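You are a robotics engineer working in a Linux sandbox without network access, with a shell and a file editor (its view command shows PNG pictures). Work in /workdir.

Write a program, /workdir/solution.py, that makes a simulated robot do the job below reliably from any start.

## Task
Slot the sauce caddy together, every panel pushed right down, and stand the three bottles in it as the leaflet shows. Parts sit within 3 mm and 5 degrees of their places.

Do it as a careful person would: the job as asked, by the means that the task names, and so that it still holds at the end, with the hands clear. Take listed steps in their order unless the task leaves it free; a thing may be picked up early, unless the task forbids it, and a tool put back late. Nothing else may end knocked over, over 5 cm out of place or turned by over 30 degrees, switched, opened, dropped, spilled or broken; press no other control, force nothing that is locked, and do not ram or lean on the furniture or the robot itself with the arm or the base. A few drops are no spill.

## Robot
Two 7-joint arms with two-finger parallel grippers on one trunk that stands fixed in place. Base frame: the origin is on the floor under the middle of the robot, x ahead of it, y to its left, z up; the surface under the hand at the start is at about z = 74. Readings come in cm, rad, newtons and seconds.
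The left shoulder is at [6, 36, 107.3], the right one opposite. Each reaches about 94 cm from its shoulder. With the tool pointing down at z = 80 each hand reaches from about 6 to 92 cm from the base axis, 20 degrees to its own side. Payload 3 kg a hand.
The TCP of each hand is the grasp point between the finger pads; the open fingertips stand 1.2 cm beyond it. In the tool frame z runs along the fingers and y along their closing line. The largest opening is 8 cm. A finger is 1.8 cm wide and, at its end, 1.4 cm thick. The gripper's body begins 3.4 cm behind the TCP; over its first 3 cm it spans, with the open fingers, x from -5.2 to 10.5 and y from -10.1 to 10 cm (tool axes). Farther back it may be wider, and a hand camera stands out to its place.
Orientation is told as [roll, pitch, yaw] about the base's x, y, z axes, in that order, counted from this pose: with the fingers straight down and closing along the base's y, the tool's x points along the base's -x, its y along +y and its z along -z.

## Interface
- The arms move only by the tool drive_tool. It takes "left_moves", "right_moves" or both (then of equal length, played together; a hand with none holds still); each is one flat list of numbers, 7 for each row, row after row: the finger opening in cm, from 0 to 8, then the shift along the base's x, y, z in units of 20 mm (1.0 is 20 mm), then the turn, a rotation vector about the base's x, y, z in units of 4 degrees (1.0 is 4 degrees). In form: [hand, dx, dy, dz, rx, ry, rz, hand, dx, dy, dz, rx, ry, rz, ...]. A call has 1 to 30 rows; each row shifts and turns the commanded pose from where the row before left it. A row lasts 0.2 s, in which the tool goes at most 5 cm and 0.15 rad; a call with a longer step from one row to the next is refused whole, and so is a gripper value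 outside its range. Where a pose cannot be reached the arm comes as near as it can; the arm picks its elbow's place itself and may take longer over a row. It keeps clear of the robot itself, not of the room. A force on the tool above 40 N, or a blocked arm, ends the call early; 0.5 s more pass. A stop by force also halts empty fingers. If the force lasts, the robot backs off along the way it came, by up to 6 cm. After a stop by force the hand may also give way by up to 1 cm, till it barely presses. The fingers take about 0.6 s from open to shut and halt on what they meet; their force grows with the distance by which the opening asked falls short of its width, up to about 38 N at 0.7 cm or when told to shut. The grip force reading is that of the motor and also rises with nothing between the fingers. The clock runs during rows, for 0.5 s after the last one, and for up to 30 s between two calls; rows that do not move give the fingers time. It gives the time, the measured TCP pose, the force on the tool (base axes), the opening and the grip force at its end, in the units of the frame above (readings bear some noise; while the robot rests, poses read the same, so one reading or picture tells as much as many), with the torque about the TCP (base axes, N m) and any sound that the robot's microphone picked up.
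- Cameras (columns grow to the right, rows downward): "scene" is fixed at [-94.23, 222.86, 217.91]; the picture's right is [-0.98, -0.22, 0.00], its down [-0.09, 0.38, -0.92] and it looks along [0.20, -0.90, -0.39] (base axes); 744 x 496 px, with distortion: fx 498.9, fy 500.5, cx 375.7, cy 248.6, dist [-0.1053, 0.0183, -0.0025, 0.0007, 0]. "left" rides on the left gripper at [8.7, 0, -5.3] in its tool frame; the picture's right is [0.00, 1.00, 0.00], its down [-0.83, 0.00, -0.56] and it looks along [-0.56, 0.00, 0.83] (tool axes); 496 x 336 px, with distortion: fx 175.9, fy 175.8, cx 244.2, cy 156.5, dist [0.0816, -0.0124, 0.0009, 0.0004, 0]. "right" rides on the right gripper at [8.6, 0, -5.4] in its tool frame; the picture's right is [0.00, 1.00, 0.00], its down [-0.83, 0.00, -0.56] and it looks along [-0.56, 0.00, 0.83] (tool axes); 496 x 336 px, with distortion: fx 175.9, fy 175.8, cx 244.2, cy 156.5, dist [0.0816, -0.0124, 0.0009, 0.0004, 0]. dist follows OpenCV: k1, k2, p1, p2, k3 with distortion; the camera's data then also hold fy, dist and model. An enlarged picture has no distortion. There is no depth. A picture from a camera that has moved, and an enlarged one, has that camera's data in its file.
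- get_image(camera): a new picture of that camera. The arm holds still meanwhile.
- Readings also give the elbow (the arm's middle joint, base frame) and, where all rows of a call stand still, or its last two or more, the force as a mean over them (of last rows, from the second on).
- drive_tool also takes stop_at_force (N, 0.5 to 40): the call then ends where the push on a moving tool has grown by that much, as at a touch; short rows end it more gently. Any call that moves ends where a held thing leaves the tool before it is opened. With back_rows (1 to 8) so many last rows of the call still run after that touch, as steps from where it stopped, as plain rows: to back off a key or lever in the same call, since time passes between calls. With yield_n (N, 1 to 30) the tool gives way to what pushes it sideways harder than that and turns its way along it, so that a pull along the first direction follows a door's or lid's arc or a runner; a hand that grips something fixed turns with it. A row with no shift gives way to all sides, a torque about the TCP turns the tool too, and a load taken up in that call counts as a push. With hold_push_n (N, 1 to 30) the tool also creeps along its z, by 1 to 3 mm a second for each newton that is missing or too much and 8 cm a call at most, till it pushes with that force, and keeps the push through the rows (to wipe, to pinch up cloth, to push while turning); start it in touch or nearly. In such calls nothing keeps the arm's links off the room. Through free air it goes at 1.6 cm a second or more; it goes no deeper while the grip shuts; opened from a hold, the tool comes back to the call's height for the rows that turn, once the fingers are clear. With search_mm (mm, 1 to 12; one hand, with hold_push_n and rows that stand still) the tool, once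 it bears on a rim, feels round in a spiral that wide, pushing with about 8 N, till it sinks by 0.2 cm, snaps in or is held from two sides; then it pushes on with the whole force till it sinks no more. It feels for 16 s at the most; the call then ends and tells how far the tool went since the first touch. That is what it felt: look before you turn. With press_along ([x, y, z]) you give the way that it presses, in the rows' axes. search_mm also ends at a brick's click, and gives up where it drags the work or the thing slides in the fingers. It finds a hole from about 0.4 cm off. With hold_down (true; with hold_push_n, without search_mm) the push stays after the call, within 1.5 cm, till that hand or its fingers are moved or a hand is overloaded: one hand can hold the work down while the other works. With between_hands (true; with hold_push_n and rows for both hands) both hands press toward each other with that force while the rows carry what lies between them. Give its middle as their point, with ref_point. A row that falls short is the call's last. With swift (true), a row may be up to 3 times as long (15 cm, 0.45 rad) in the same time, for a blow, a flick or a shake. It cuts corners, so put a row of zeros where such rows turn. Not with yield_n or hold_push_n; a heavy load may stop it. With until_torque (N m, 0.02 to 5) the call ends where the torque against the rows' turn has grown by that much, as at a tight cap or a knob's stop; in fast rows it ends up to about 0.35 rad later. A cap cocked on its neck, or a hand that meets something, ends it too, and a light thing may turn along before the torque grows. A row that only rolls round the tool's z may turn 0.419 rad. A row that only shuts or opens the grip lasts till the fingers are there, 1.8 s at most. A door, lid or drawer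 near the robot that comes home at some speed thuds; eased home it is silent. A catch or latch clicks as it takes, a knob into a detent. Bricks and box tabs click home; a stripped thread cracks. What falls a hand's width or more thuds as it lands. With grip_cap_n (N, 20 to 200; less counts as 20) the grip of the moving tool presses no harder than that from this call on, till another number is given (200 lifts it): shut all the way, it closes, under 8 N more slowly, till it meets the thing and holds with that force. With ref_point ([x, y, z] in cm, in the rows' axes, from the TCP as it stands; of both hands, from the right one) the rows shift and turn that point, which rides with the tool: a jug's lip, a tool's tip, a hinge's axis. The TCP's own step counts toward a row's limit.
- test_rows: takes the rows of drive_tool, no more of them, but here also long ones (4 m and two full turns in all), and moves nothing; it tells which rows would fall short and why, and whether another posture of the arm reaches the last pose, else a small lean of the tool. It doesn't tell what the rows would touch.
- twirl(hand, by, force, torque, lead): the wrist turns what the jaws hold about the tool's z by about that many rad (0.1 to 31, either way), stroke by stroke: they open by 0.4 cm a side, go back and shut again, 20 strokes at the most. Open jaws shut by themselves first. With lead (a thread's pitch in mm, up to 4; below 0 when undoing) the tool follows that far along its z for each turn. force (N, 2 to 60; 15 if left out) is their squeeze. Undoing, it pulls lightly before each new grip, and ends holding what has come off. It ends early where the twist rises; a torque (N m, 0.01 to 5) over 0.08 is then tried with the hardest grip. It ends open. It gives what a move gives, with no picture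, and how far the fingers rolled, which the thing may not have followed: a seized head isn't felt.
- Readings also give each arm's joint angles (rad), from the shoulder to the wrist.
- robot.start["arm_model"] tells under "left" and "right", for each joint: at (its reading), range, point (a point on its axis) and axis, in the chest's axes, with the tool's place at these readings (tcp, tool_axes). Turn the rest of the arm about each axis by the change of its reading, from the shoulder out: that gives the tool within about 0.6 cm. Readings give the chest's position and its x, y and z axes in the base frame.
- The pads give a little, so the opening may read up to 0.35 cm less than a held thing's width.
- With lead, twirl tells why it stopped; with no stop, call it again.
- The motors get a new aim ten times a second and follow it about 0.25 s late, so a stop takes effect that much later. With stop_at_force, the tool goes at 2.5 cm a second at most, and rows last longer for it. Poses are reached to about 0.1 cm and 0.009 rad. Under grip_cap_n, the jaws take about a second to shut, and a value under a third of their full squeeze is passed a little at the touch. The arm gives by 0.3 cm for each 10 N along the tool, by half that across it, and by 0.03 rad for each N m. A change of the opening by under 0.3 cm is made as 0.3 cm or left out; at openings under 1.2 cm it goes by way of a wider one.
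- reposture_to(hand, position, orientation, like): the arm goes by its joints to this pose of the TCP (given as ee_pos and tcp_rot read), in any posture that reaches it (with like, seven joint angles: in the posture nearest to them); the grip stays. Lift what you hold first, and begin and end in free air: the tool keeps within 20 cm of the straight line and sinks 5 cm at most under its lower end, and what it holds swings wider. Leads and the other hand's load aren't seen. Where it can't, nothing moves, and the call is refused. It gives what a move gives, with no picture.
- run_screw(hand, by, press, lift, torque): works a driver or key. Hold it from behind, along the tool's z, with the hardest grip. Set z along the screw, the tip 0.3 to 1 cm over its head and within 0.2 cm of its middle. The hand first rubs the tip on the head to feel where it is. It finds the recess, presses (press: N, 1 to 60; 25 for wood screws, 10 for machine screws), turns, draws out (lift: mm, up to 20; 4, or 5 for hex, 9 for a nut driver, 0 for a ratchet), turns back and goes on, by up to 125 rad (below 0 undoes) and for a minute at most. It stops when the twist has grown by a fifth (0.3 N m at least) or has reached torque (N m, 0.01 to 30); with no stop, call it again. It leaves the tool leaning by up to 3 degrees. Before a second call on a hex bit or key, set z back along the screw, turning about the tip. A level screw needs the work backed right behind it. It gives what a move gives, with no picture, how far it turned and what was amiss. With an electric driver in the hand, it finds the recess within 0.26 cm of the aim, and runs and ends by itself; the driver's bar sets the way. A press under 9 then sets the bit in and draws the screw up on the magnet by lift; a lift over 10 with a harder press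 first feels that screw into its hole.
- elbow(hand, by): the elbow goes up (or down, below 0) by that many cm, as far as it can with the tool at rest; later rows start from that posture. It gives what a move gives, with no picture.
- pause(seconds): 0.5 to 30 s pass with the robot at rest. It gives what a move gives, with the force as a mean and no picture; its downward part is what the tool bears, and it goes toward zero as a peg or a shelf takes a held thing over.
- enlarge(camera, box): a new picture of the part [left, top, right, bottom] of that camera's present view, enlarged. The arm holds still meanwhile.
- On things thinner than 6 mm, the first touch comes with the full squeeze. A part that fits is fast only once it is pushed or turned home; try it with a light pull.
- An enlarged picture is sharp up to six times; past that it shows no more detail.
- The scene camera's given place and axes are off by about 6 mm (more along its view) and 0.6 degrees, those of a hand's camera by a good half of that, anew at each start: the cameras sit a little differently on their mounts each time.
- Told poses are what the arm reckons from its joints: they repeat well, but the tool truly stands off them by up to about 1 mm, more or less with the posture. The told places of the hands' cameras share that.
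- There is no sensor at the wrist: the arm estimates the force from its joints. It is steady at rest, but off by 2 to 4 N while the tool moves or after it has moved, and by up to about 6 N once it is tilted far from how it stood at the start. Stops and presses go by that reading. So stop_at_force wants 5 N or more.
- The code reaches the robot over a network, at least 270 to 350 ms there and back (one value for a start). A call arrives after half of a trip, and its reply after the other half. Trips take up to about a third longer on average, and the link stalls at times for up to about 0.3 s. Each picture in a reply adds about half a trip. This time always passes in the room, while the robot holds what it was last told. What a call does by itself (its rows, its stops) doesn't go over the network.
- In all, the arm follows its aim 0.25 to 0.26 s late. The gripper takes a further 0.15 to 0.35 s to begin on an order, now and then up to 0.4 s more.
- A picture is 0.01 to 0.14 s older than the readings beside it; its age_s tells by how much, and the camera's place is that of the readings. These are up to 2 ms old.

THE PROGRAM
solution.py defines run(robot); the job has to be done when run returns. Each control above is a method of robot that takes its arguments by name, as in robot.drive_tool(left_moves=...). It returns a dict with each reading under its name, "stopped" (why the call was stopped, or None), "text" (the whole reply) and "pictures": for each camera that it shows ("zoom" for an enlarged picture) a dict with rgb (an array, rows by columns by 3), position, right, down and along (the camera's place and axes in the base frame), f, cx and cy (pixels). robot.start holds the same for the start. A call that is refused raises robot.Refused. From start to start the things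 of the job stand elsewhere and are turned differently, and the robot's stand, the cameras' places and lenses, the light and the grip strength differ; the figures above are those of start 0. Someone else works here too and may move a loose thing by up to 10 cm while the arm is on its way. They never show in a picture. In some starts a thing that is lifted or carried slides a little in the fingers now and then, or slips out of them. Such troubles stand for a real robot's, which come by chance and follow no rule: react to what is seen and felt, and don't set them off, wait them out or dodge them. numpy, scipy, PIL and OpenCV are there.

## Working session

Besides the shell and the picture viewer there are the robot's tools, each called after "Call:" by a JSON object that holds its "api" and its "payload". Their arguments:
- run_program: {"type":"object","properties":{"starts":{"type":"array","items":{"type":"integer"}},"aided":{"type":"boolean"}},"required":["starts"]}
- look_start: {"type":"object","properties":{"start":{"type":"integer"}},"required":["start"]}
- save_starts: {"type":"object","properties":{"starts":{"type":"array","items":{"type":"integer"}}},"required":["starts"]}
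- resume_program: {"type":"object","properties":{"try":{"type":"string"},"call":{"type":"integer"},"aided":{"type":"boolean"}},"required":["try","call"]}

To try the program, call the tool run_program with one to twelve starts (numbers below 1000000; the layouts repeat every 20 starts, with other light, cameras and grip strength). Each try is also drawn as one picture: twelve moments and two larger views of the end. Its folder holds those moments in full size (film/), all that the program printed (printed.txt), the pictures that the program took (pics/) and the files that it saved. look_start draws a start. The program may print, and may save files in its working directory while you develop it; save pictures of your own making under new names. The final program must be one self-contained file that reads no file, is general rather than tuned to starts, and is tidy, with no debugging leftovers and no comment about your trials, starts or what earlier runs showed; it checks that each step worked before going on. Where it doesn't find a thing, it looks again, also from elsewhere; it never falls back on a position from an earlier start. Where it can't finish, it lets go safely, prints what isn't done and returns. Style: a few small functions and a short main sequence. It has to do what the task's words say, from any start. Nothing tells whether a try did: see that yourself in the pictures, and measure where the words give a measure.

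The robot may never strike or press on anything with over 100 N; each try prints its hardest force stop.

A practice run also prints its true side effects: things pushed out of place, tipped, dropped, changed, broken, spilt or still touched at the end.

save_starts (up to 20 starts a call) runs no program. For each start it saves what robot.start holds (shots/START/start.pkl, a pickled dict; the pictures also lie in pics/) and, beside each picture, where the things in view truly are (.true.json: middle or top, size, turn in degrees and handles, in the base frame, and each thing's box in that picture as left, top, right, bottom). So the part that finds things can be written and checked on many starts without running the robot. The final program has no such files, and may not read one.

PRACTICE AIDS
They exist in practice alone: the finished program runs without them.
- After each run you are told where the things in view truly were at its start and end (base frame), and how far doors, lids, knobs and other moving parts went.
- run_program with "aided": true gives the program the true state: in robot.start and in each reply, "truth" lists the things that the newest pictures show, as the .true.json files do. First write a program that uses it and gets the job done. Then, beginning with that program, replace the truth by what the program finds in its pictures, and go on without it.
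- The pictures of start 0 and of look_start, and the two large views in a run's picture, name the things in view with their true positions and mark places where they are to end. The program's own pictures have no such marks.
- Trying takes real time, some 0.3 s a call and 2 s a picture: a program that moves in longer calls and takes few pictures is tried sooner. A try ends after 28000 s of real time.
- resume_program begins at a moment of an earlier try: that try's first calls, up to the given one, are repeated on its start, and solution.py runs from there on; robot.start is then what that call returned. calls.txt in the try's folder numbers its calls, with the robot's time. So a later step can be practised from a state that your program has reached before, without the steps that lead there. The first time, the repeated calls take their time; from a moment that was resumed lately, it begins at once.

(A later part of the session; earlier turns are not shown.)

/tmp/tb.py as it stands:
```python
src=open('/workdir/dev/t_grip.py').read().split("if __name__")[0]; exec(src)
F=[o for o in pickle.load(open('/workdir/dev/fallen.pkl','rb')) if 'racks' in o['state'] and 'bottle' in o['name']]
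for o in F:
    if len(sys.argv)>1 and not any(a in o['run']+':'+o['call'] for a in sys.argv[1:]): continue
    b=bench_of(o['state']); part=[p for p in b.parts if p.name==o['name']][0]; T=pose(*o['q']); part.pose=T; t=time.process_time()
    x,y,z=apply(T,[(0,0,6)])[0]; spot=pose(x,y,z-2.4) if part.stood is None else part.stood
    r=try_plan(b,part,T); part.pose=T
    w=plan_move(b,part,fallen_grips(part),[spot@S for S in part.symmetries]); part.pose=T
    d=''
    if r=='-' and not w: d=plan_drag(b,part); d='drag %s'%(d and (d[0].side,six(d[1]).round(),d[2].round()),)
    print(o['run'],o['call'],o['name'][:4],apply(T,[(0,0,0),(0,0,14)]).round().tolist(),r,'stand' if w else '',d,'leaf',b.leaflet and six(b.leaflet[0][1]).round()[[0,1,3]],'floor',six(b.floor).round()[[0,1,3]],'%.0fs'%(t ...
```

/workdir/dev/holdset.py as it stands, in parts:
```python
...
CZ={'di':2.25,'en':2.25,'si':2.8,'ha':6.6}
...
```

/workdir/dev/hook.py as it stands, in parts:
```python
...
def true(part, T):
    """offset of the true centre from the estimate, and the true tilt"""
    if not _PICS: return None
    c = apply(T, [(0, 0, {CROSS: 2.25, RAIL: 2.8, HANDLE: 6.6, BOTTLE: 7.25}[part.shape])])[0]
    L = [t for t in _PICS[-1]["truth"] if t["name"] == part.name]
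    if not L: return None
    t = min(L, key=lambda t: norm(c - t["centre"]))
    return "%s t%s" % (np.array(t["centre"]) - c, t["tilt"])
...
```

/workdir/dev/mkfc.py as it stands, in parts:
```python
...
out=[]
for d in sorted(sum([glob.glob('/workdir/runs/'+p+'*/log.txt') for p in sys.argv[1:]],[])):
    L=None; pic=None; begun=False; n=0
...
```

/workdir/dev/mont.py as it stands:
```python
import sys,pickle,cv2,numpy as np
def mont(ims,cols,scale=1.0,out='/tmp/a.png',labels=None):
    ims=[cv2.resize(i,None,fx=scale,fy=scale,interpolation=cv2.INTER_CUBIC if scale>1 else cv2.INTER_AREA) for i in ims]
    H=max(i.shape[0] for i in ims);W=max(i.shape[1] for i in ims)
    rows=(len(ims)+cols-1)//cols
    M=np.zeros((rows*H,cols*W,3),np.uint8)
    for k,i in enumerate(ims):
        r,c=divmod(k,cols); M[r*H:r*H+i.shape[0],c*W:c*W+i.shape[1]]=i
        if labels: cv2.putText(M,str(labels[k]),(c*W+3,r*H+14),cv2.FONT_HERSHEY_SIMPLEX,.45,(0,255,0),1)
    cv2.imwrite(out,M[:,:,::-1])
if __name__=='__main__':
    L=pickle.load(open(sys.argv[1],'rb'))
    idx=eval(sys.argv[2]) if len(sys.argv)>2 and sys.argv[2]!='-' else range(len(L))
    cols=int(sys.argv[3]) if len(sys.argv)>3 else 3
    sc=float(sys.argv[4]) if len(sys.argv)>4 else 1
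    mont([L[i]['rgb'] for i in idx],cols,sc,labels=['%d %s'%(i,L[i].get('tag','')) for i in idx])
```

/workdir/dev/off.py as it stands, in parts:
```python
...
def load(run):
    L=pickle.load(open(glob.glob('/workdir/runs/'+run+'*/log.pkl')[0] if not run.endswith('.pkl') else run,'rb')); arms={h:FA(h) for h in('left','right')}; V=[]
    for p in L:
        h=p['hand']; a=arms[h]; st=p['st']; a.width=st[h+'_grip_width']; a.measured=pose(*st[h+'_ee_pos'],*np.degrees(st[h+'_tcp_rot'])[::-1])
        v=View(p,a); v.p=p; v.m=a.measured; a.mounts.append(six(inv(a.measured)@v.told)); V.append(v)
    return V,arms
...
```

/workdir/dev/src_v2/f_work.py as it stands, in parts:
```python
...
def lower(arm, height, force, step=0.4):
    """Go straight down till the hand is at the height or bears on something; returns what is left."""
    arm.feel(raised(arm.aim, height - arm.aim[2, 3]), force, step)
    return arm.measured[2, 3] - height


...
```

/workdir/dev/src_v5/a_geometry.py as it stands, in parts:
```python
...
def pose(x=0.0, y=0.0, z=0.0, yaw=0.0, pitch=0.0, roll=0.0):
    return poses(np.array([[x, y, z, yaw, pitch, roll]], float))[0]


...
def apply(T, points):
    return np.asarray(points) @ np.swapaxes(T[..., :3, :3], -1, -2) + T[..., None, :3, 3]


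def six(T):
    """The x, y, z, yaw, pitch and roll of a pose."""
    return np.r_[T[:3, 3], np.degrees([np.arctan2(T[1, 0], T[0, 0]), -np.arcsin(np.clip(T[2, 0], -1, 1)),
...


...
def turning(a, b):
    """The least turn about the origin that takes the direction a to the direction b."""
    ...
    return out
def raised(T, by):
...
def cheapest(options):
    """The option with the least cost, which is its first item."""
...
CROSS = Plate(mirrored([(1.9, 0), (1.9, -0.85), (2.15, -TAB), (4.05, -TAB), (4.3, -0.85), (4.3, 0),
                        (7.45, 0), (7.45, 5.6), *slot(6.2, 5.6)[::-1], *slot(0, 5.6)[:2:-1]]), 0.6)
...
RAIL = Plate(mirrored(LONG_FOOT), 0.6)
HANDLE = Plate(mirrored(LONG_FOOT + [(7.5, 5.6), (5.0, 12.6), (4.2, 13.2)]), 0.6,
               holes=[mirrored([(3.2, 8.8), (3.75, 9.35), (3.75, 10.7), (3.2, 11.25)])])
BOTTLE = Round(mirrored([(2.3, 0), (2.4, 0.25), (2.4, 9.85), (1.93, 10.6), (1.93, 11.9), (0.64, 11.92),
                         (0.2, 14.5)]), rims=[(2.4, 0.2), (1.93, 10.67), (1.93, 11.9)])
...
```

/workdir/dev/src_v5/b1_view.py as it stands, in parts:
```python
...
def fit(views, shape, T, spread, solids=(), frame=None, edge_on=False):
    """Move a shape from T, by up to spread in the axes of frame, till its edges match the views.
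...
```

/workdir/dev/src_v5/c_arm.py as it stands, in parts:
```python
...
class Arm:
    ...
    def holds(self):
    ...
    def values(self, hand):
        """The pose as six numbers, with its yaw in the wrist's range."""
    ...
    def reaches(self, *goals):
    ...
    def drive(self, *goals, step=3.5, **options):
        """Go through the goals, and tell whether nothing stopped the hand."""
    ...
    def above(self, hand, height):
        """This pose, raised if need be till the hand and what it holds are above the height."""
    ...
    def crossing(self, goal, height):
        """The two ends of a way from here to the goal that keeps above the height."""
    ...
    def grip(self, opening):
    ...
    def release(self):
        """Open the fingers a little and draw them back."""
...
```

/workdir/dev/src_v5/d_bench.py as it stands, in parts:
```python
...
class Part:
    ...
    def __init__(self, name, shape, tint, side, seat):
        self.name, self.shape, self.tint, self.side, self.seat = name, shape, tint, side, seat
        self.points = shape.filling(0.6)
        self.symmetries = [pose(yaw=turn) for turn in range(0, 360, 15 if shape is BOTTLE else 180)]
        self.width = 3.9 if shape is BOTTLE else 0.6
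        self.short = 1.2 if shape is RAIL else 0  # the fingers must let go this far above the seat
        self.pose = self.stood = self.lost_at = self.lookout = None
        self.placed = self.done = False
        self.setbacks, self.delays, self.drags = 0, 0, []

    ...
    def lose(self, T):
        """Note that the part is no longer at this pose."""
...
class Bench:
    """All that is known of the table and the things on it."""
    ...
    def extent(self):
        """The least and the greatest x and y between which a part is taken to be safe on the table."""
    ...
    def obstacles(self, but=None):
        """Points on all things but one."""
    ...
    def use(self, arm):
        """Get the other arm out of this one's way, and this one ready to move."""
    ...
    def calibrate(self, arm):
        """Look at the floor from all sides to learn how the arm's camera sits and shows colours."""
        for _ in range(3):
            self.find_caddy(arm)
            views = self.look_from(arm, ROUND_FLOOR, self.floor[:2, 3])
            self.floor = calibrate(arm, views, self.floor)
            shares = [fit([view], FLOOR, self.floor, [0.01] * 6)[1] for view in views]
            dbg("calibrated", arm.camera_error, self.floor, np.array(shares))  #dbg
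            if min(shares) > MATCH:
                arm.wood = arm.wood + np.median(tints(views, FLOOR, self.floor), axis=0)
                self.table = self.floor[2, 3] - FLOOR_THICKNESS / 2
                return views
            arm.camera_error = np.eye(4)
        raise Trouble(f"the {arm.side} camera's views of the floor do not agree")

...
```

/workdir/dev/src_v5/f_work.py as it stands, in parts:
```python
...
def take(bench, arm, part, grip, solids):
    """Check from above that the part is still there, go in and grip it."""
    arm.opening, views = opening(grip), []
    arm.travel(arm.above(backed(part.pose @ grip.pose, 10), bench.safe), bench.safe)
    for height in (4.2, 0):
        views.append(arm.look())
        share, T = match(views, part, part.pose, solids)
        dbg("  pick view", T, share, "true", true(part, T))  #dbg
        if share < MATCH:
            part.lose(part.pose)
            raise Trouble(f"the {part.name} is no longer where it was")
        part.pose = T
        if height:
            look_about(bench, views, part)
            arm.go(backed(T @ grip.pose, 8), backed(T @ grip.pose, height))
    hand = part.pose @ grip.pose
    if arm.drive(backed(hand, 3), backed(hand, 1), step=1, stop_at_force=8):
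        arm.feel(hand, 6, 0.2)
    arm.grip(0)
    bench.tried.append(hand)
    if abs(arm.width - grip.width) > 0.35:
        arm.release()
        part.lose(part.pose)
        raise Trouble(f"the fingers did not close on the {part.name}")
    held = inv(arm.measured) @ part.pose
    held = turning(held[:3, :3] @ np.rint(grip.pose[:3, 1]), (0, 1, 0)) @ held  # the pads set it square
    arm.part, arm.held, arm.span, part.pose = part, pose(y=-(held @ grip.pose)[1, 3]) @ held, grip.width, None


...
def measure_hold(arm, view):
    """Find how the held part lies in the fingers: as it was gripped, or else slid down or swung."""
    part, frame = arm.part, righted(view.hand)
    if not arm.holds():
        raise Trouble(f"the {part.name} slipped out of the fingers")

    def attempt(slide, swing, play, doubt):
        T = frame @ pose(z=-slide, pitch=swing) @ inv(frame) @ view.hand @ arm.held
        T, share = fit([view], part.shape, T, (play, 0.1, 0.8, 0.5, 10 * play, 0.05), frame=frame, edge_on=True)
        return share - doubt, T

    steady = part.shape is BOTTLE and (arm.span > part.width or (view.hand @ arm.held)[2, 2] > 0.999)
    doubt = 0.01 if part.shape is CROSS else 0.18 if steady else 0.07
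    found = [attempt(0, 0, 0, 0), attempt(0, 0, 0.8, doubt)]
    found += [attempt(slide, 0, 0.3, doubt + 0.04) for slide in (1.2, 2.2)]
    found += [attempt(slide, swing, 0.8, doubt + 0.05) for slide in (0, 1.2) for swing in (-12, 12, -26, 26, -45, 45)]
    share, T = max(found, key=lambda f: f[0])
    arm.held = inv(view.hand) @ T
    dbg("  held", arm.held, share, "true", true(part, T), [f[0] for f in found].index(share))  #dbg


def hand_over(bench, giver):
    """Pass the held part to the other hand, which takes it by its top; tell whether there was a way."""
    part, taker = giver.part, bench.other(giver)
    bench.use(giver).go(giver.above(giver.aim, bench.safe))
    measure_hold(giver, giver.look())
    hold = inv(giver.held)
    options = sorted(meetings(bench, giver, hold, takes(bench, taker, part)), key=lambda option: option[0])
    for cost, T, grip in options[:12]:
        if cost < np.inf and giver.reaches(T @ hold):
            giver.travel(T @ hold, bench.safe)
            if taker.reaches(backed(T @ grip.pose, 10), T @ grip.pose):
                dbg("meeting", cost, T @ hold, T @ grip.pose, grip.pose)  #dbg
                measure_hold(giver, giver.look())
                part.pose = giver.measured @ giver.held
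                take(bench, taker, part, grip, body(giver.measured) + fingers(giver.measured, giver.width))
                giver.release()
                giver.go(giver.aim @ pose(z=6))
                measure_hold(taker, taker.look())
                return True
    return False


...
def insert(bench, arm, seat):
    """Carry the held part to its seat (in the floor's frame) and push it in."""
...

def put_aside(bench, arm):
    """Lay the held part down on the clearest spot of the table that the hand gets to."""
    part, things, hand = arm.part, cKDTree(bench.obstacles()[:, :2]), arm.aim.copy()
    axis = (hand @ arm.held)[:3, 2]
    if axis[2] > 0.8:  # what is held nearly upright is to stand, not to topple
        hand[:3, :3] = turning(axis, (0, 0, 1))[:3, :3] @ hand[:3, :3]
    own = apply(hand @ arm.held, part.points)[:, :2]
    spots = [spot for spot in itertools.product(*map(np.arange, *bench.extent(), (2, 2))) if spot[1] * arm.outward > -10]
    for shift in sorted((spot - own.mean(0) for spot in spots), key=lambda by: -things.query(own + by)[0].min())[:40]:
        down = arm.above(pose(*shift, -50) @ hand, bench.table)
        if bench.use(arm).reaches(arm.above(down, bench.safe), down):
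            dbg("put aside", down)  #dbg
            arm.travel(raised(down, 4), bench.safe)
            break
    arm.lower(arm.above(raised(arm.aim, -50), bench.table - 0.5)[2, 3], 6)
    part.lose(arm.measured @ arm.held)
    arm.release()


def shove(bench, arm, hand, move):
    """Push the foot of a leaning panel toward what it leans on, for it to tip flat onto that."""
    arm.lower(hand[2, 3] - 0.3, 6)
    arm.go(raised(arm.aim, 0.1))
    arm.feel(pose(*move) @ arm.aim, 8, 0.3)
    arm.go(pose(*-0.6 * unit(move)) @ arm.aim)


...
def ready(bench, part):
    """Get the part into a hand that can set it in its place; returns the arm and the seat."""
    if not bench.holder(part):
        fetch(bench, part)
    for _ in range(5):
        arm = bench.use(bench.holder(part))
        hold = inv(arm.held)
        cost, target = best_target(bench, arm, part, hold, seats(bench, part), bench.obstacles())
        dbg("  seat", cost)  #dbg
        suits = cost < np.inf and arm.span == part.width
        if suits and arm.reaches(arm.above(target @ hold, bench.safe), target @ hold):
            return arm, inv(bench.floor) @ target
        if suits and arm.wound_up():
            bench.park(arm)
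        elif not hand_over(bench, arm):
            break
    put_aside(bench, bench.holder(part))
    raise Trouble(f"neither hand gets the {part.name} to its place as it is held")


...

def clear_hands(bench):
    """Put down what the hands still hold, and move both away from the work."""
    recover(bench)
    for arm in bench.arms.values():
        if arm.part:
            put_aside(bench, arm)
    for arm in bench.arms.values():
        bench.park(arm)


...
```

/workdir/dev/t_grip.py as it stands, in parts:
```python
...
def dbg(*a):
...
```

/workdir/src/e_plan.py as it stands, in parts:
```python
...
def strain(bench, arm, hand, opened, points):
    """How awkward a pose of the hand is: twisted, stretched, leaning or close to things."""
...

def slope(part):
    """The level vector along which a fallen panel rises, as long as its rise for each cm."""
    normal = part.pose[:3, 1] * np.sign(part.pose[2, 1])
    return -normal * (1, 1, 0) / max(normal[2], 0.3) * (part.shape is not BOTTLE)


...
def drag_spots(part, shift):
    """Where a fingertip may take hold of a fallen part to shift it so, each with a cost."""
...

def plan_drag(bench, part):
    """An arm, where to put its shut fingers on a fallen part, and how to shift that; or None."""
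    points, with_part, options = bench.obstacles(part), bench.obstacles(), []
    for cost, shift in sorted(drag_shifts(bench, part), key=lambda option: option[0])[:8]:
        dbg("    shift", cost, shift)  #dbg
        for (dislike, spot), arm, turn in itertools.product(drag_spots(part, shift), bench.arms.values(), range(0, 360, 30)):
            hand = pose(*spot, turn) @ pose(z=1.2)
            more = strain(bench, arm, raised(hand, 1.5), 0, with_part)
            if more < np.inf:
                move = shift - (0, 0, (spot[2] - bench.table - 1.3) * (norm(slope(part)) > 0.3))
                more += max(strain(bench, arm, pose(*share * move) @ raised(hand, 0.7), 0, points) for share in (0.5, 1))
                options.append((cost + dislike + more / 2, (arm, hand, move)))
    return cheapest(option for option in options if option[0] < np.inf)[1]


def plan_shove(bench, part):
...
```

```bash
cd /workdir; python3 dev/holdset.py 02 03 > /tmp/hs.txt; head -1 /tmp/hs.txt; cat > /tmp/tp.py <<'E'
exec(open('/workdir/dev/full.py').read())
S=pickle.load(open('/tmp/holds.pkl','rb')); b=Bench(FakeRobot); CZ={CROSS:2.25,RAIL:2.8,HANDLE:6.6,BOTTLE:7.25}
for s in S:
    part=[p for p in b.parts if p.name==s['name']][0]; p=s['pics'][0]; h=s['hand']; st=p['st']; w=st[h+'_grip_width']
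    if part.shape is BOTTLE or w<1.2 or s['pre'] is None: continue
    M=pose(*st[h+'_ee_pos'],*np.degrees(st[h+'_tcp_rot'])[::-1]); pre=inv(raised(M,-3))@s['pre']
    out=[]
    for p,(H,sh) in zip(s['pics'][:3],s['est']):
        st=p['st']; M=pose(*st[h+'_ee_pos'],*np.degrees(st[h+'_tcp_rot'])[::-1]); T=M@H; c=apply(T,[(0,0,CZ[part.shape])])[0]
        L=[t for t in p['truth'] if t['name']==part.name]
        if L: t=min(L,key=lambda t:norm(c-t['centre'])); out.append('skew %.0f err %.1f tilt %.0f/%s sh %.2f'%(np.degrees(np.arcsin(H[1,1])),norm(c-t['centre']),np.degrees(np.arccos(np.clip(T[2,2],-1,1))),t['tilt'],sh))
    print(s['run'],s['pics'][0]['tag'],part.name[:4],'w',w,'pre skew %.0f'%np.degrees(np.arcsin(pre[1,1])),' | '.join(out))
E
python3 /tmp/tp.py
```

```text
588
020_start28 c28 divi w 2.29 pre skew 0 skew 0 err 0.2 tilt 90/90 sh 0.66 | skew 0 err 0.1 tilt 90/90 sh 0.78 | skew 0 err 0.2 tilt 45/45 sh 0.86
021_start15 c192 end  w 2.31 pre skew -0 skew -0 err 0.2 tilt 91/90 sh 0.75 | skew -0 err 0.2 tilt 91/90 sh 0.74 | skew -0 err 0.1 tilt 37/36 sh 0.75
022_start40 c273 end  w 5.47 pre skew -0 skew -0 err 0.1 tilt 90/90 sh 0.84 | skew -0 err 0.1 tilt 90/90 sh 0.87 | skew -0 err 0.1 tilt 45/45 sh 0.86
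022_start41 c250 end  w 2.32 pre skew -0 skew -0 err 0.2 tilt 94/93 sh 0.80 | skew -0 err 0.1 tilt 94/93 sh 0.84 | skew -0 err 0.1 tilt 94/93 sh 0.86
022_start42 c221 end  w 6.63 pre skew 0 skew -0 err 0.1 tilt 90/90 sh 0.84 | skew -0 err 0.1 tilt 90/90 sh 0.75 | skew -0 err 0.2 tilt 45/46 sh 0.81
022_start42 c341 hand w 1.94 pre skew 0 skew 0 err 0.1 tilt 83/83 sh 0.68 | skew 0 err 0.1 tilt 83/83 sh 0.70 | skew 0 err 0.1 tilt 44/45 sh 0.58
022_start42 c498 side w 5.47 pre skew 0 skew -0 err 0.1 tilt 90/90 sh 0.86 | skew -0 err 0.2 tilt 90/90 sh 0.86 | skew -0 err 0.1 tilt 44/44 sh 0.81
022_start43 c340 side w 5.52 pre skew 0 skew 0 err 0.1 tilt 87/87 sh 0.84 | skew 0 err 0.1 tilt 87/87 sh 0.83 | skew 0 err 0.2 tilt 52/52 sh 0.78
022_start44 c148 divi w 2.3 pre skew 0 skew 0 err 0.0 tilt 90/90 sh 0.78 | skew 0 err 0.1 tilt 90/90 sh 0.80 | skew 0 err 0.0 tilt 90/90 sh 0.82
022_start45 c192 end  w 2.32 pre skew -0 skew 0 err 0.1 tilt 108/108 sh 0.85 | skew -0 err 0.1 tilt 108/107 sh 0.84 | skew -0 err 0.1 tilt 45/44 sh 0.82
022_start46 c192 end  w 2.3 pre skew 0 skew -0 err 0.2 tilt 67/66 sh 0.75 | skew -0 err 0.1 tilt 67/66 sh 0.74 | skew -0 err 0.0 tilt 36/35 sh 0.77
022_start46 c271 hand w 5.52 pre skew 0 skew 0 err 0.2 tilt 90/90 sh 0.71 | skew 0 err 0.1 tilt 90/90 sh 0.67 | skew 1 err 0.1 tilt 49/49 sh 0.70
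022_start47 c110 divi w 2.32 pre skew 0 skew -0 err 0.1 tilt 89/89 sh 0.80 | skew -0 err 0.2 tilt 89/89 sh 0.79 | skew -0 err 0.2 tilt 89/89 sh 0.79
022_start48 c190 end  w 2.34 pre skew 0 skew 0 err 0.1 tilt 103/103 sh 0.85 | skew 0 err 0.2 tilt 103/103 sh 0.84 | skew -0 err 0.2 tilt 45/45 sh 0.86
022_start48 c365 side w 5.62 pre skew 0 skew 0 err 0.1 tilt 92/92 sh 0.69
022_start48 c399 side w 5.54 pre skew 0 skew 0 err 0.1 tilt 92/92 sh 0.87 | skew -0 err 0.1 tilt 92/92 sh 0.85 | skew -0 err 0.1 tilt 55/55 sh 0.83
023_start40 c136 divi w 5.5 pre skew -0 skew -0 err 0.2 tilt 83/83 sh 0.73 | skew -0 err 0.1 tilt 83/83 sh 0.84 | skew -0 err 0.2 tilt 49/49 sh 0.84
023_start40 c308 hand w 5.53 pre skew 0 skew 0 err 0.1 tilt 90/90 sh 0.74 | skew 0 err 0.1 tilt 90/90 sh 0.71 | skew 0 err 0.1 tilt 45/45 sh 0.74
023_start41 c113 divi w 2.32 pre skew 0 skew 0 err 0.2 tilt 91/90 sh 0.81 | skew 0 err 0.1 tilt 90/90 sh 0.81 | skew -0 err 0.1 tilt 45/45 sh 0.80
023_start41 c282 hand w 5.55 pre skew 0 skew -0 err 0.0 tilt 101/101 sh 0.72 | skew -0 err 0.1 tilt 101/101 sh 0.75 | skew -0 err 0.1 tilt 45/45 sh 0.72
023_start43 c162 divi w 2.29 pre skew 0 skew -0 err 0.1 tilt 94/94 sh 0.76 | skew -0 err 0.1 tilt 96/96 sh 0.82 | skew -0 err 0.1 tilt 48/48 sh 0.86
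023_start43 c247 end  w 2.29 pre skew -0 skew -0 err 0.1 tilt 90/90 sh 0.86 | skew 0 err 0.1 tilt 90/90 sh 0.83 | skew 0 err 0.2 tilt 45/44 sh 0.83
023_start43 c443 side w 5.52 pre skew 0 skew 0 err 0.1 tilt 77/76 sh 0.84 | skew 0 err 0.1 tilt 76/76 sh 0.83 | skew 0 err 0.1 tilt 52/52 sh 0.83
023_start44 c110 divi w 2.3 pre skew -0 skew -0 err 0.1 tilt 90/90 sh 0.82 | skew -0 err 0.1 tilt 90/90 sh 0.77 | skew -0 err 0.1 tilt 41/41 sh 0.81
023_start49 c223 end  w 5.5 pre skew 0 skew 0 err 0.1 tilt 56/55 sh 0.77 | skew 0 err 0.1 tilt 56/55 sh 0.79 | skew 0 err 0.2 tilt 48/47 sh 0.84
025_start40 c62 side w 5.48 pre skew -0 skew -0 err 0.3 tilt 87/87 sh 0.73 | skew -0 err 0.2 tilt 87/87 sh 0.68 | skew -0 err 0.3 tilt 53/52 sh 0.76
026_start49 c30 end  w 5.48 pre skew -0 skew -0 err 0.2 tilt 56/56 sh 0.77 | skew -0 err 0.1 tilt 56/56 sh 0.84 | skew -0 err 0.1 tilt 56/56 sh 0.84
027_start53 c242 end  w 2.28 pre skew -0 skew -0 err 0.2 tilt 86/86 sh 0.87 | skew -0 err 0.2 tilt 87/86 sh 0.85 | skew -0 err 0.2 tilt 46/45 sh 0.81
028_start61 c119 divi w 2.32 pre skew 0 skew 0 err 0.2 tilt 94/94 sh 0.78 | skew 0 err 0.1 tilt 94/94 sh 0.82 | skew 0 err 0.2 tilt 45/45 sh 0.84
029_start56 c28 side w 5.5 pre skew 20 skew 20 err 0.7 tilt 73/90 sh 0.40 | skew 20 err 0.5 tilt 73/90 sh 0.36 | skew 20 err 0.7 tilt 37/55 sh 0.45
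029_start56 c41 side w 5.48 pre skew 22 skew 20 err 0.7 tilt 37/55 sh 0.44 | skew 20 err 0.7 tilt 37/55 sh 0.45
029_start56 c54 side w 5.48 pre skew 22 skew 20 err 0.7 tilt 37/55 sh 0.45 | skew 20 err 0.7 tilt 37/55 sh 0.48
029_start56 c65 side w 5.48 pre skew 21 skew 20 err 0.7 tilt 37/55 sh 0.47 | skew 20 err 0.6 tilt 37/55 sh 0.42
029_start56 c76 side w 5.48 pre skew 22 skew 20 err 0.7 tilt 37/55 sh 0.44 | skew 20 err 0.8 tilt 37/55 sh 0.44
029_start56 c89 side w 5.48 pre skew 21 skew 20 err 0.7 tilt 37/55 sh 0.45 | skew 20 err 0.4 tilt 37/55 sh 0.44
031_start56 c58 side w 5.48 pre skew -0 skew -0 err 0.3 tilt 91/90 sh 0.70 | skew -0 err 0.1 tilt 91/90 sh 0.79 | skew -0 err 0.2 tilt 47/47 sh 0.77
033_start56 c52 side w 5.48 pre skew 0 skew -0 err 0.2 tilt 91/90 sh 0.64 | skew -0 err 0.2 tilt 91/90 sh 0.76 | skew 0 err 0.2 tilt 47/46 sh 0.74
034_start42 c55 end  w 2.28 pre skew 0 skew 0 err 0.1 tilt 90/89 sh 0.68 | skew 0 err 0.1 tilt 91/89 sh 0.67 | skew -0 err 0.1 tilt 36/35 sh 0.65
035_start62 c254 end  w 2.32 pre skew 0 skew 0 err 0.1 tilt 114/113 sh 0.71 | skew 0 err 0.1 tilt 114/113 sh 0.73 | skew 0 err 0.1 tilt 45/45 sh 0.77
035_start62 c632 side w 5.51 pre skew 11 skew -0 err 0.3 tilt 84/72 sh 0.34 | skew -0 err 0.3 tilt 83/72 sh 0.34 | skew -0 err 0.5 tilt 47/36 sh 0.41
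035_start62 c653 side w 5.59 pre skew 1 skew -0 err 1.1 tilt 47/35 sh 0.36 | skew -0 err 1.1 tilt 47/35 sh 0.45
035_start62 c664 side w 5.55 pre skew 11 skew -0 err 1.1 tilt 47/35 sh 0.47 | skew -0 err 0.9 tilt 47/35 sh 0.42
035_start62 c675 side w 5.55 pre skew -8 skew -0 err 0.9 tilt 47/35 sh 0.39 | skew -0 err 0.9 tilt 47/35 sh 0.43
035_start62 c693 side w 5.55 pre skew -6 skew -0 err 0.9 tilt 47/35 sh 0.40 | skew -0 err 0.9 tilt 47/35 sh 0.40
035_start62 c711 side w 5.51 pre skew -7 skew -0 err 1.0 tilt 47/36 sh 0.33 | skew -0 err 1.0 tilt 47/36 sh 0.41
035_start62 c724 side w 5.51 pre skew -14 skew -0 err 0.9 tilt 47/36 sh 0.40 | skew -0 err 0.9 tilt 47/36 sh 0.43
035_start63 c191 end  w 2.28 pre skew -0 skew 0 err 0.2 tilt 90/90 sh 0.75 | skew -0 err 0.1 tilt 90/90 sh 0.76 | skew -0 err 0.2 tilt 45/45 sh 0.73
035_start63 c388 side w 5.51 pre skew -0 skew 0 err 0.1 tilt 93/93 sh 0.76 | skew -0 err 0.1 tilt 93/93 sh 0.78 | skew -0 err 0.1 tilt 52/52 sh 0.81
035_start65 c149 divi w 2.34 pre skew 10 skew -0 err 1.0 tilt 88/91 sh 0.23 | skew -0 err 1.0 tilt 88/91 sh 0.29 | skew -0 err 0.5 tilt 27/37 sh 0.29
035_start65 c162 divi w 2.34 pre skew 2 skew 0 err 2.3 tilt 18/38 sh 0.33
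035_start65 c260 divi w 5.47 pre skew 0 skew -0 err 0.2 tilt 90/90 sh 0.69 | skew -0 err 0.2 tilt 90/90 sh 0.66 | skew -0 err 0.2 tilt 45/45 sh 0.67
035_start65 c464 side w 5.51 pre skew -0 skew -0 err 0.2 tilt 91/90 sh 0.75 | skew -0 err 0.1 tilt 91/91 sh 0.73 | skew -0 err 0.2 tilt 55/55 sh 0.79
035_start67 c225 end  w 6.6 pre skew 0 skew 0 err 0.0 tilt 71/71 sh 0.64 | skew 0 err 0.0 tilt 71/71 sh 0.67 | skew -0 err 0.1 tilt 45/45 sh 0.66
035_start67 c320 hand w 5.52 pre skew 0 skew 0 err 0.1 tilt 97/98 sh 0.66 | skew 0 err 0.1 tilt 97/98 sh 0.62 | skew 0 err 0.2 tilt 56/56 sh 0.73
035_start67 c453 side w 5.49 pre skew 10 skew -0 err 0.2 tilt 73/63 sh 0.41 | skew -0 err 0.3 tilt 73/61 sh 0.37 | skew -0 err 0.4 tilt 52/41 sh 0.40
```

```bash
cd /workdir; python3 - <<'E'
import re
def sub(f,a,b):
    s=open(f).read(); assert s.count(a)==1,(f,a,s.count(a)); open(f,'w').write(s.replace(a,b))
f='src/f_work.py'
sub(f,'''    def attempt(slide, swing, play, doubt):
        T = frame @ pose(z=-slide, pitch=swing) @ inv(frame) @ view.hand @ arm.held
        T, share = fit([view], part.shape, T, (play, 0.1, 0.8, 0.5, 10 * play, 0.05), frame=frame, edge_on=True)
        return share - doubt, T
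''','''    def attempt(slide, swing, play, doubt, skew=0):
        T = frame @ pose(z=-slide, pitch=swing, roll=skew) @ inv(frame) @ view.hand @ arm.held
        spread = (play, 0.1 + abs(skew) / 50, 0.8, 0.5, 10 * play, 0.05 + abs(skew) / 2)
        T, share = fit([view], part.shape, T, spread, frame=frame, edge_on=True)
        return share - doubt, T
''')
sub(f,'''    share, T = max(found, key=lambda f: f[0])
    arm.held =''','''    if part.shape is not BOTTLE and arm.span > part.width:  # a panel that is pinched by its edges may lie askew
        found += [attempt(0, 0, play, doubt + 0.03, skew) for skew in (-10, 10) for play in (0.2, 0.8)]
    share, T = max(found, key=lambda f: f[0])
    arm.held =''')
sub(f,'''    arm.part, arm.held, arm.span, part.pose = part, pose(y=-(held @ grip.pose)[1, 3]) @ held, grip.width, None
''','''    arm.part, arm.held, arm.span = part, pose(y=-(held @ grip.pose)[1, 3]) @ held, grip.width
    part.pose, part.offers = None, 0
''')
sub(f,'''                part.pose = giver.measured @ giver.held
''','''                part.pose, part.offers = giver.measured @ giver.held, part.offers + 1
''')
sub(f,"        elif not hand_over(bench, arm):","        elif part.offers > 1 or not hand_over(bench, arm):")
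s=open(f).read(); a=s.index('def put_aside'); b=s.index('def shove')
s=s[:a]+'''def put_aside(bench, arm):
    """Lay the held part down on a clear spot of the table."""
    for down in spots_aside(bench, arm):
        if bench.use(arm).reaches(arm.above(down, bench.safe), down):
            dbg("put aside", down)  #dbg
            arm.drive(*arm.crossing(raised(down, 4), bench.safe), raised(down, 4))
            break
    arm.lower(arm.above(raised(arm.aim, -50), bench.table - 0.5)[2, 3], 6)
    arm.part.lose(arm.measured @ arm.held)
    arm.release()


'''+s[b:]
s=s.replace('''    try:
        clear_hands(bench)
    except (Trouble, robot.Refused) as trouble:
        print(f"The hands are not parked: {trouble}.")''','''    for _ in range(3):
        try:
            return clear_hands(bench)
        except (Trouble, robot.Refused) as trouble:
            print(f"The hands are not parked: {trouble}.")''')
if not s.endswith('\n'): s+='\n'
open(f,'w').write(s)
sub('src/d_bench.py',"self.setbacks, self.delays, self.drags = 0, 0, []","self.setbacks, self.delays, self.offers, self.drags = 0, 0, 0, []")
f='src/e_plan.py'
sub(f,'''def slope(part):''','''def spots_aside(bench, arm):
    """Poses of a hand for laying down what it holds, the roomiest and handiest first."""
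    points, options = bench.obstacles(), []
    hand, axis = pose(yaw=six(arm.aim)[3]), (arm.aim @ arm.held)[:3, 2]
    if axis[2] > 0.7 and arm.span == arm.part.width:  # what is held nearly upright is to stand, not to topple
        hand[:3, :3] = (turning(axis, (0, 0, 1)) @ arm.aim)[:3, :3]
    things = cKDTree(points[:, :2])
    for x, y, turn in itertools.product(*map(np.arange, *bench.extent(), (3, 3)), range(0, 360, 45)):
        down = arm.above(pose(x, y, 0, turn) @ hand, bench.table)
        room = things.query(apply(down @ arm.held, arm.part.points[::5])[:, :2])[0].min()
        if room > 0.5:
            options.append((strain(bench, arm, raised(down, 1), arm.span + 1.2, points) - 2 * min(room, 7), down))
    return [down for cost, down in sorted(options, key=lambda option: option[0])[:15] if cost < np.inf]


def slope(part):''')
sub(f,'''        for (dislike, spot), arm, turn in itertools.product(drag_spots(part, shift), bench.arms.values(), range(0, 360, 30)):
            hand = pose(*spot, turn) @ pose(z=1.2)
''','''        for (dislike, spot), arm, turn, lean in itertools.product(
                drag_spots(part, shift), bench.arms.values(), range(0, 360, 30), leans):
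            hand = pose(*spot, turn, lean) @ pose(z=1.2)
''')
sub(f,'def plan_drag(bench, part):','def plan_drag(bench, part, leans=(0,)):')
sub(f,'''                options.append((cost + dislike + more / 2, (arm, hand, move)))
    return cheapest(option for option in options if option[0] < np.inf)[1]
''','''                options.append((cost + dislike + more / 2, (arm, hand, move)))
    way = cheapest(option for option in options if option[0] < np.inf)[1]
    return way if way or any(leans) else plan_drag(bench, part, (-30, 30))
''')
E
python3 dev/mkfallen.py 02 03 | tail -2; python3 /tmp/tb.py 035_ 2>&1 | cut -c1-230
```

```text
157 118
035_start62 89 must [[53.0, 49.0, 76.0], [52.0, 63.0, 76.0]] over 11 stand  leaf [ 74.   8. -88.] floor [60.  9. -2.] 1s
035_start63 89 must [[66.0, 41.0, 76.0], [65.0, 55.0, 77.0]] over 11 stand  leaf [ 80.  -8. -87.] floor [ 66.  -2. -90.] 1s
035_start63 522 must [[64.0, 33.0, 77.0], [50.0, 31.0, 80.0]] move 11 stand  leaf [ 80.  -8. -87.] floor [ 66.  -2. -89.] 1s
035_start63 662 mayo [[80.0, 16.0, 76.0], [80.0, 2.0, 76.0]] -  drag None leaf [ 80.  -8. -87.] floor [ 66.  -2. -89.] 1s
035_start65 648 must [[63.0, 19.0, 76.0], [71.0, 8.0, 77.0]] over 15   leaf [] floor [  58.   -2. -177.] 1s
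035_start66 408 ketc [[85.0, 7.0, 76.0], [89.0, 20.0, 77.0]] -  drag ('left', array([ 86.,   9.,  80.,   0., -30.,   0.]), array([-10.,   1.,   0.])) leaf [ 86. -13. -93.] floor [  68.   -5. -177.] 3s
035_start67 573 must [[48.0, 14.0, 76.0], [38.0, 4.0, 77.0]] over 14 stand  leaf [ 84.  -8. -86.] floor [  65.   -1. -117.] 1s
```

```bash
cd /workdir; python3 dev/t_hold3.py 0 1 035_start62:c632 035_start62:c653 035_start65:c149 035_start67:c453 029_start56:c28 035_start67:c225 035_start63:c388 022_start48:c190 022_start42:c341 025_start40:c62 2>&1 | cut -c1-220
```

```text
022_start42 c341 hand #0 0.1/0 (old 0.1/0) #0 0.1/0 (old 0.1/0) #0 0.2/1 (old 0.2/1)
022_start48 c190 end  #0 0.0/0 (old 0.0/0) #0 0.1/0 (old 0.1/0) #1 0.0/0 (old 0.0/0)
025_start40 c62 side #0 0.2/0 (old 0.2/0) #0 0.2/0 (old 0.2/0) #0 0.3/0 (old 0.3/0)
029_start56 c28 side #16 0.2/0 (old 0.7/17) #0 0.1/0 (old 0.5/17) #1 0.2/1 (old 0.7/18)
035_start62 c632 side #19 0.1/0 (old 0.4/11) #0 0.2/0 (old 0.5/11) #0 0.1/0 (old 0.6/11)
035_start62 c653 side #19 0.2/0 (old 1.2/12) #0 0.2/0 (old 1.2/11)
035_start63 c388 side #0 0.1/0 (old 0.1/0) #0 0.1/0 (old 0.1/0) #0 0.1/0 (old 0.1/0)
035_start65 c149 divi #19 0.9/5 (old 1.0/3) #1 1.0/3 (old 1.1/3) #1 0.6/1 (old 0.5/10)
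035_start67 c225 end  #0 0.0/0 (old 0.0/0) #0 0.1/0 (old 0.1/0) #1 0.1/0 (old 0.1/0)
035_start67 c453 side #18 0.2/0 (old 0.3/10) #19 0.1/0 (old 0.3/12) #0 0.2/0 (old 0.4/11)
cpu each 2.2 {'ha': (3, [0.15, 0.35, 0.15, 0.37]), 'en': (6, [0.07, 0.24, 0.07, 0.24]), 'si': (17, [0.16, 0.32, 0.46, 8.43]), 'di': (3, [0.84, 2.6, 0.88, 5.11])}
```

```bash
cd /workdir; grep -H "leaflet \[" runs/02[2-9]*/log.txt runs/03*/log.txt | sed 's/runs\///; s/\/log.txt//; s/  */ /g' | awk '{print}' | cut -c1-100 | awk '{v=$NF; if (v<0.7) print}' ; grep -c "leaflet \[" runs/02[2-9]*/log.txt runs/03*/log.txt | awk -F: '$2>0' | wc -l
```

```text
022_start45:22|30 leaflet [ 91.17 22.53 73.93 -121.09 -0.6 -28.16] 0.3
022_start45:53|101 leaflet [ 79.97 -28.04 74.93 -88.06 -1.16 -30.89] 0.4
023_start45:22|30 leaflet [ 91.13 22.48 73.96 -121.87 -1.04 -29.83] 0.3
023_start45:53|97 leaflet [ 89.3 24.01 74.12 -116.08 1.04 -27.85] 0.4
027_start54:22|31 leaflet [ 70.45 -23.14 74.59 -88.74 0.7 -30.26] 0.35
027_start54:53|103 leaflet [ 93.17 24.71 74.8 -120.64 -0.35 -30.81] 0.46
028_start56:22|33 leaflet [ 57.58 -16.46 75.12 -98.5 0.84 -30.34] 0.53
028_start57:22|31 leaflet [ 89.37 12.05 74.05 -114.83 0.65 -27.81] 0.35
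028_start57:53|100 leaflet [ 89.34 10.23 73.77 -116.03 1.09 -28.8 ] 0.41
035_start65:22|30 leaflet [ 81.24 10.79 74.72 -119.08 -0.59 -29.41] 0.28
035_start65:58|125 leaflet [ 96.64 24.13 74.9 -118.35 0.91 -30.21] 0.5
035_start67:22|32 leaflet [ 72.99 -18.03 74.93 -83.88 1.17 -29.42] 0.39
36
```

```bash
cd /workdir; python3 - <<'E'
import json,glob,pickle
for s in range(20):
    try: t=json.load(open(f'shots/{s}/pics/000_scene.true.json'))
    except Exception as e:
        f=glob.glob(f'shots/{s}/**/*scene*.true.json',recursive=True); t=json.load(open(f[0]))
    T=t['things'] if isinstance(t,dict) else t
    L=[x for x in T if 'leaflet' in x['name']]; F=[x for x in T if 'floor' in x['name'] or 'base' in x['name']]
    print(s,[(x.get('centre') or x.get('middle'),x.get('turn',x.get('yaw')),x.get('size')) for x in L],[(x.get('centre'),x.get('turn',x.get('yaw'))) for x in F])
print([ (x['name']) for x in T]); print(L)
E
grep -H "leaflet \[" runs/02[2-9]*/log.txt runs/03*/log.txt | sed 's/runs\///; s/\/log.txt//; s/  */ /g' | awk '{v=$NF; if (v>=0.7) print}' | cut -c1-80 | head -40
```

```text
0 [([91.3, -6.9, 87.3], -97.0, [42.0, 19.3, 26.5])] [([63.0, -0.6, 74.7], 14.0)]
1 [([88.5, -4.9, 87.3], -101.0, [42.0, 19.3, 26.5])] [([57.8, -9.7, 74.7], -92.0)]
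2 [] [([59.9, 9.0, 74.7], -2.0)]
3 [([90.0, -7.1, 87.3], -87.0, [42.0, 19.3, 26.5])] [([65.6, -1.9, 74.7], -90.0)]
4 [([84.2, -12.2, 87.3], -93.0, [42.0, 19.3, 26.5])] [([54.2, -6.5, 74.7], -91.0)]
5 [] [([58.5, -1.3, 74.7], -177.0)]
6 [([95.2, -13.8, 87.3], -93.0, [42.0, 19.3, 26.5])] [([69.6, -5.3, 74.7], -178.0)]
7 [([93.0, -7.3, 87.3], -85.0, [42.0, 19.3, 26.5])] [([64.4, -1.3, 74.7], -116.0)]
8 [([88.1, 3.1, 87.3], -101.0, [42.0, 19.3, 26.5])] [([57.8, 2.8, 74.7], -82.0)]
9 [([86.1, 5.3, 87.3], -90.0, [42.0, 19.3, 26.5])] [([58.0, 6.0, 74.7], -90.0)]
10 [] [([63.4, 6.5, 74.7], -92.0)]
11 [([86.8, -3.2, 87.3], -97.0, [42.0, 19.3, 26.5])] [([60.0, -5.4, 74.7], -89.0)]
12 [([85.0, 9.4, 87.3], -89.0, [42.0, 19.3, 26.5])] [([53.3, 5.6, 74.7], -88.0)]
13 [([79.0, -3.9, 87.3], -93.0, [42.0, 19.3, 26.5])] [([54.9, -4.0, 74.7], 87.0)]
14 [] [([57.5, -0.2, 74.7], 176.0)]
15 [([87.5, -4.1, 87.3], -89.0, [42.0, 19.3, 26.5])] [([58.9, -6.2, 74.7], -100.0)]
16 [([75.2, -13.5, 87.3], -91.0, [42.0, 19.3, 26.5])] [([49.8, -14.1, 74.7], -99.0)]
17 [] [([54.1, -12.2, 74.7], -13.0)]
18 [] [([68.9, -16.1, 74.7], -86.0)]
19 [([86.3, -8.6, 87.3], -89.0, [42.0, 19.3, 26.5])] [([57.9, -11.9, 74.7], -78.0)]
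['caddy floor', 'end panel', 'divider panel', 'divider panel', 'end panel', 'side rail', 'side rail', 'handle panel', 'ketchup bottle', 'mustard bottle', 'mayonnaise bottle', 'caddy divider board', 'caddy rail board', 'sauce caddy leaflet']
[{'name': 'sauce caddy leaflet', 'centre': [86.3, -8.6, 87.3], 'size': [42.0, 19.3, 26.5], 'yaw': -89.0, 'tilt': 0, 'foot_top_z': [74.0, 100.5], 'box': [626, 235, 670, 278]}]
022_start40:22|32 leaflet [ 81.94 -5.55 74.26 -96.99 0.57 -29.34] 0.9
022_start41:22|33 leaflet [ 79.26 -3.01 74.4 -101.29 0.39 -29.6 ] 0.89
022_start42:22|33 leaflet [ 74.5 8.19 74.34 -88.78 0.68 -29.6 ] 0.76
022_start43:22|33 leaflet [ 80.61 -7.53 74.31 -86.59 0.77 -29.39] 0.88
022_start44:23|33 leaflet [ 74.64 -11.69 74.34 -93.46 0.3 -29.6 ] 0.89
022_start46:22|32 leaflet [ 85.79 -13.25 74.2 -92.55 0.8 -29.37] 0.78
022_start47:22|32 leaflet [ 83.53 -7.95 74.31 -85.48 0.29 -29.39] 0.88
022_start48:22|30 leaflet [ 78.86 4.85 74.26 -100.89 0.62 -29.59] 0.89
022_start49:22|30 leaflet [ 76.69 5.45 74.43 -89.96 0.01 -29.63] 0.87
023_start40:22|32 leaflet [ 81.95 -5.55 74.2 -96.85 0.64 -29.39] 0.9
023_start41:22|32 leaflet [ 79.53 -2.32 74.21 -101.71 0.17 -32.03] 0.81
023_start42:22|32 leaflet [ 74.51 8.22 74.31 -88.67 0.74 -29.35] 0.74
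023_start43:22|33 leaflet [ 80.73 -7.51 74.2 -86.45 0.84 -28.97] 0.85
023_start44:22|31 leaflet [ 74.62 -11.7 74.29 -93.48 0.29 -29.66] 0.87
023_start47:22|32 leaflet [ 83.5 -7.97 74.35 -85.44 0.31 -29.5 ] 0.87
023_start49:22|30 leaflet [ 76.67 5.4 74.4 -90.13 -0.07 -29.65] 0.87
027_start50:22|32 leaflet [ 83.14 7.96 74.54 -90.21 -0.12 -29.83] 0.94
027_start51:22|32 leaflet [ 77.43 -2.08 74.42 -97.34 0.35 -29.59] 0.94
027_start52:22|31 leaflet [ 75.47 9.15 74.32 -89.01 0.54 -29.33] 0.9
027_start53:22|31 leaflet [ 69.56 -3.35 74.44 -92.87 0.63 -29.49] 0.89
027_start55:22|34 leaflet [ 78.04 -4.16 74.27 -88.32 0.93 -28.87] 0.91
028_start58:22|34 leaflet [ 86.48 -10.24 74.33 -87.19 0.45 -29.26] 0.85
028_start59:22|32 leaflet [ 76.76 -8.56 74.23 -89.34 0.36 -29.37] 0.87
028_start60:22|31 leaflet [ 81.84 -5.67 74.4 -97.24 0.42 -29.85] 0.93
028_start61:22|33 leaflet [ 79.32 -2.89 74.37 -101.23 0.42 -29.17] 0.91
035_start62:22|29 leaflet [ 74.44 8.17 74.38 -88.27 0.97 -29.86] 0.74
035_start63:22|31 leaflet [ 80.47 -7.66 74.33 -86.85 0.63 -29.81] 0.88
035_start64:22|33 leaflet [ 74.75 -11.72 74.46 -93.37 0.35 -29.74] 0.94
035_start66:22|31 leaflet [ 85.77 -13.17 74.32 -92.75 0.69 -29.26] 0.82
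035_start67:54|102 leaflet [ 83.57 -8.22 74.35 -85.68 0.17 -29.7 ] 0.91
```

```bash
cd /workdir; python3 - <<'E'
import sys,pickle; sys.path.insert(0,'dev')
from mont import mont
ims=[];lab=[]
for r in ['035_start65','027_start54','028_start57','028_start56']:
    L=pickle.load(open(f'runs/{r}/log.pkl','rb'))
    for i in (0,3,4): ims.append(L[i]['rgb']); lab.append(r+' %d'%i)
    for p in L:
        t=[x for x in p['truth'] if 'leaflet' in x['name']]
        if t: print(r,t[0]); break
mont(ims,3,0.9,labels=lab)
E
```

```text
035_start65 {'name': 'sauce caddy leaflet', 'centre': [93.6, 3.9, 87.3], 'size': [42.0, 19.3, 26.5], 'yaw': -85.0, 'tilt': 0, 'foot_top_z': [74.0, 100.5]}
027_start54 {'name': 'sauce caddy leaflet', 'centre': [90.1, 6.0, 87.3], 'size': [42.0, 19.3, 26.5], 'yaw': -90.0, 'tilt': 0, 'foot_top_z': [74.0, 100.5]}
028_start57 {'name': 'sauce caddy leaflet', 'centre': [90.4, 0.7, 87.3], 'size': [42.0, 19.3, 26.5], 'yaw': -88.0, 'tilt': 0, 'foot_top_z': [74.0, 100.5]}
028_start56 {'name': 'sauce caddy leaflet', 'centre': [75.2, -13.5, 87.3], 'size': [42.0, 19.3, 26.5], 'yaw': -91.0, 'tilt': 0, 'foot_top_z': [74.0, 100.5]}
```

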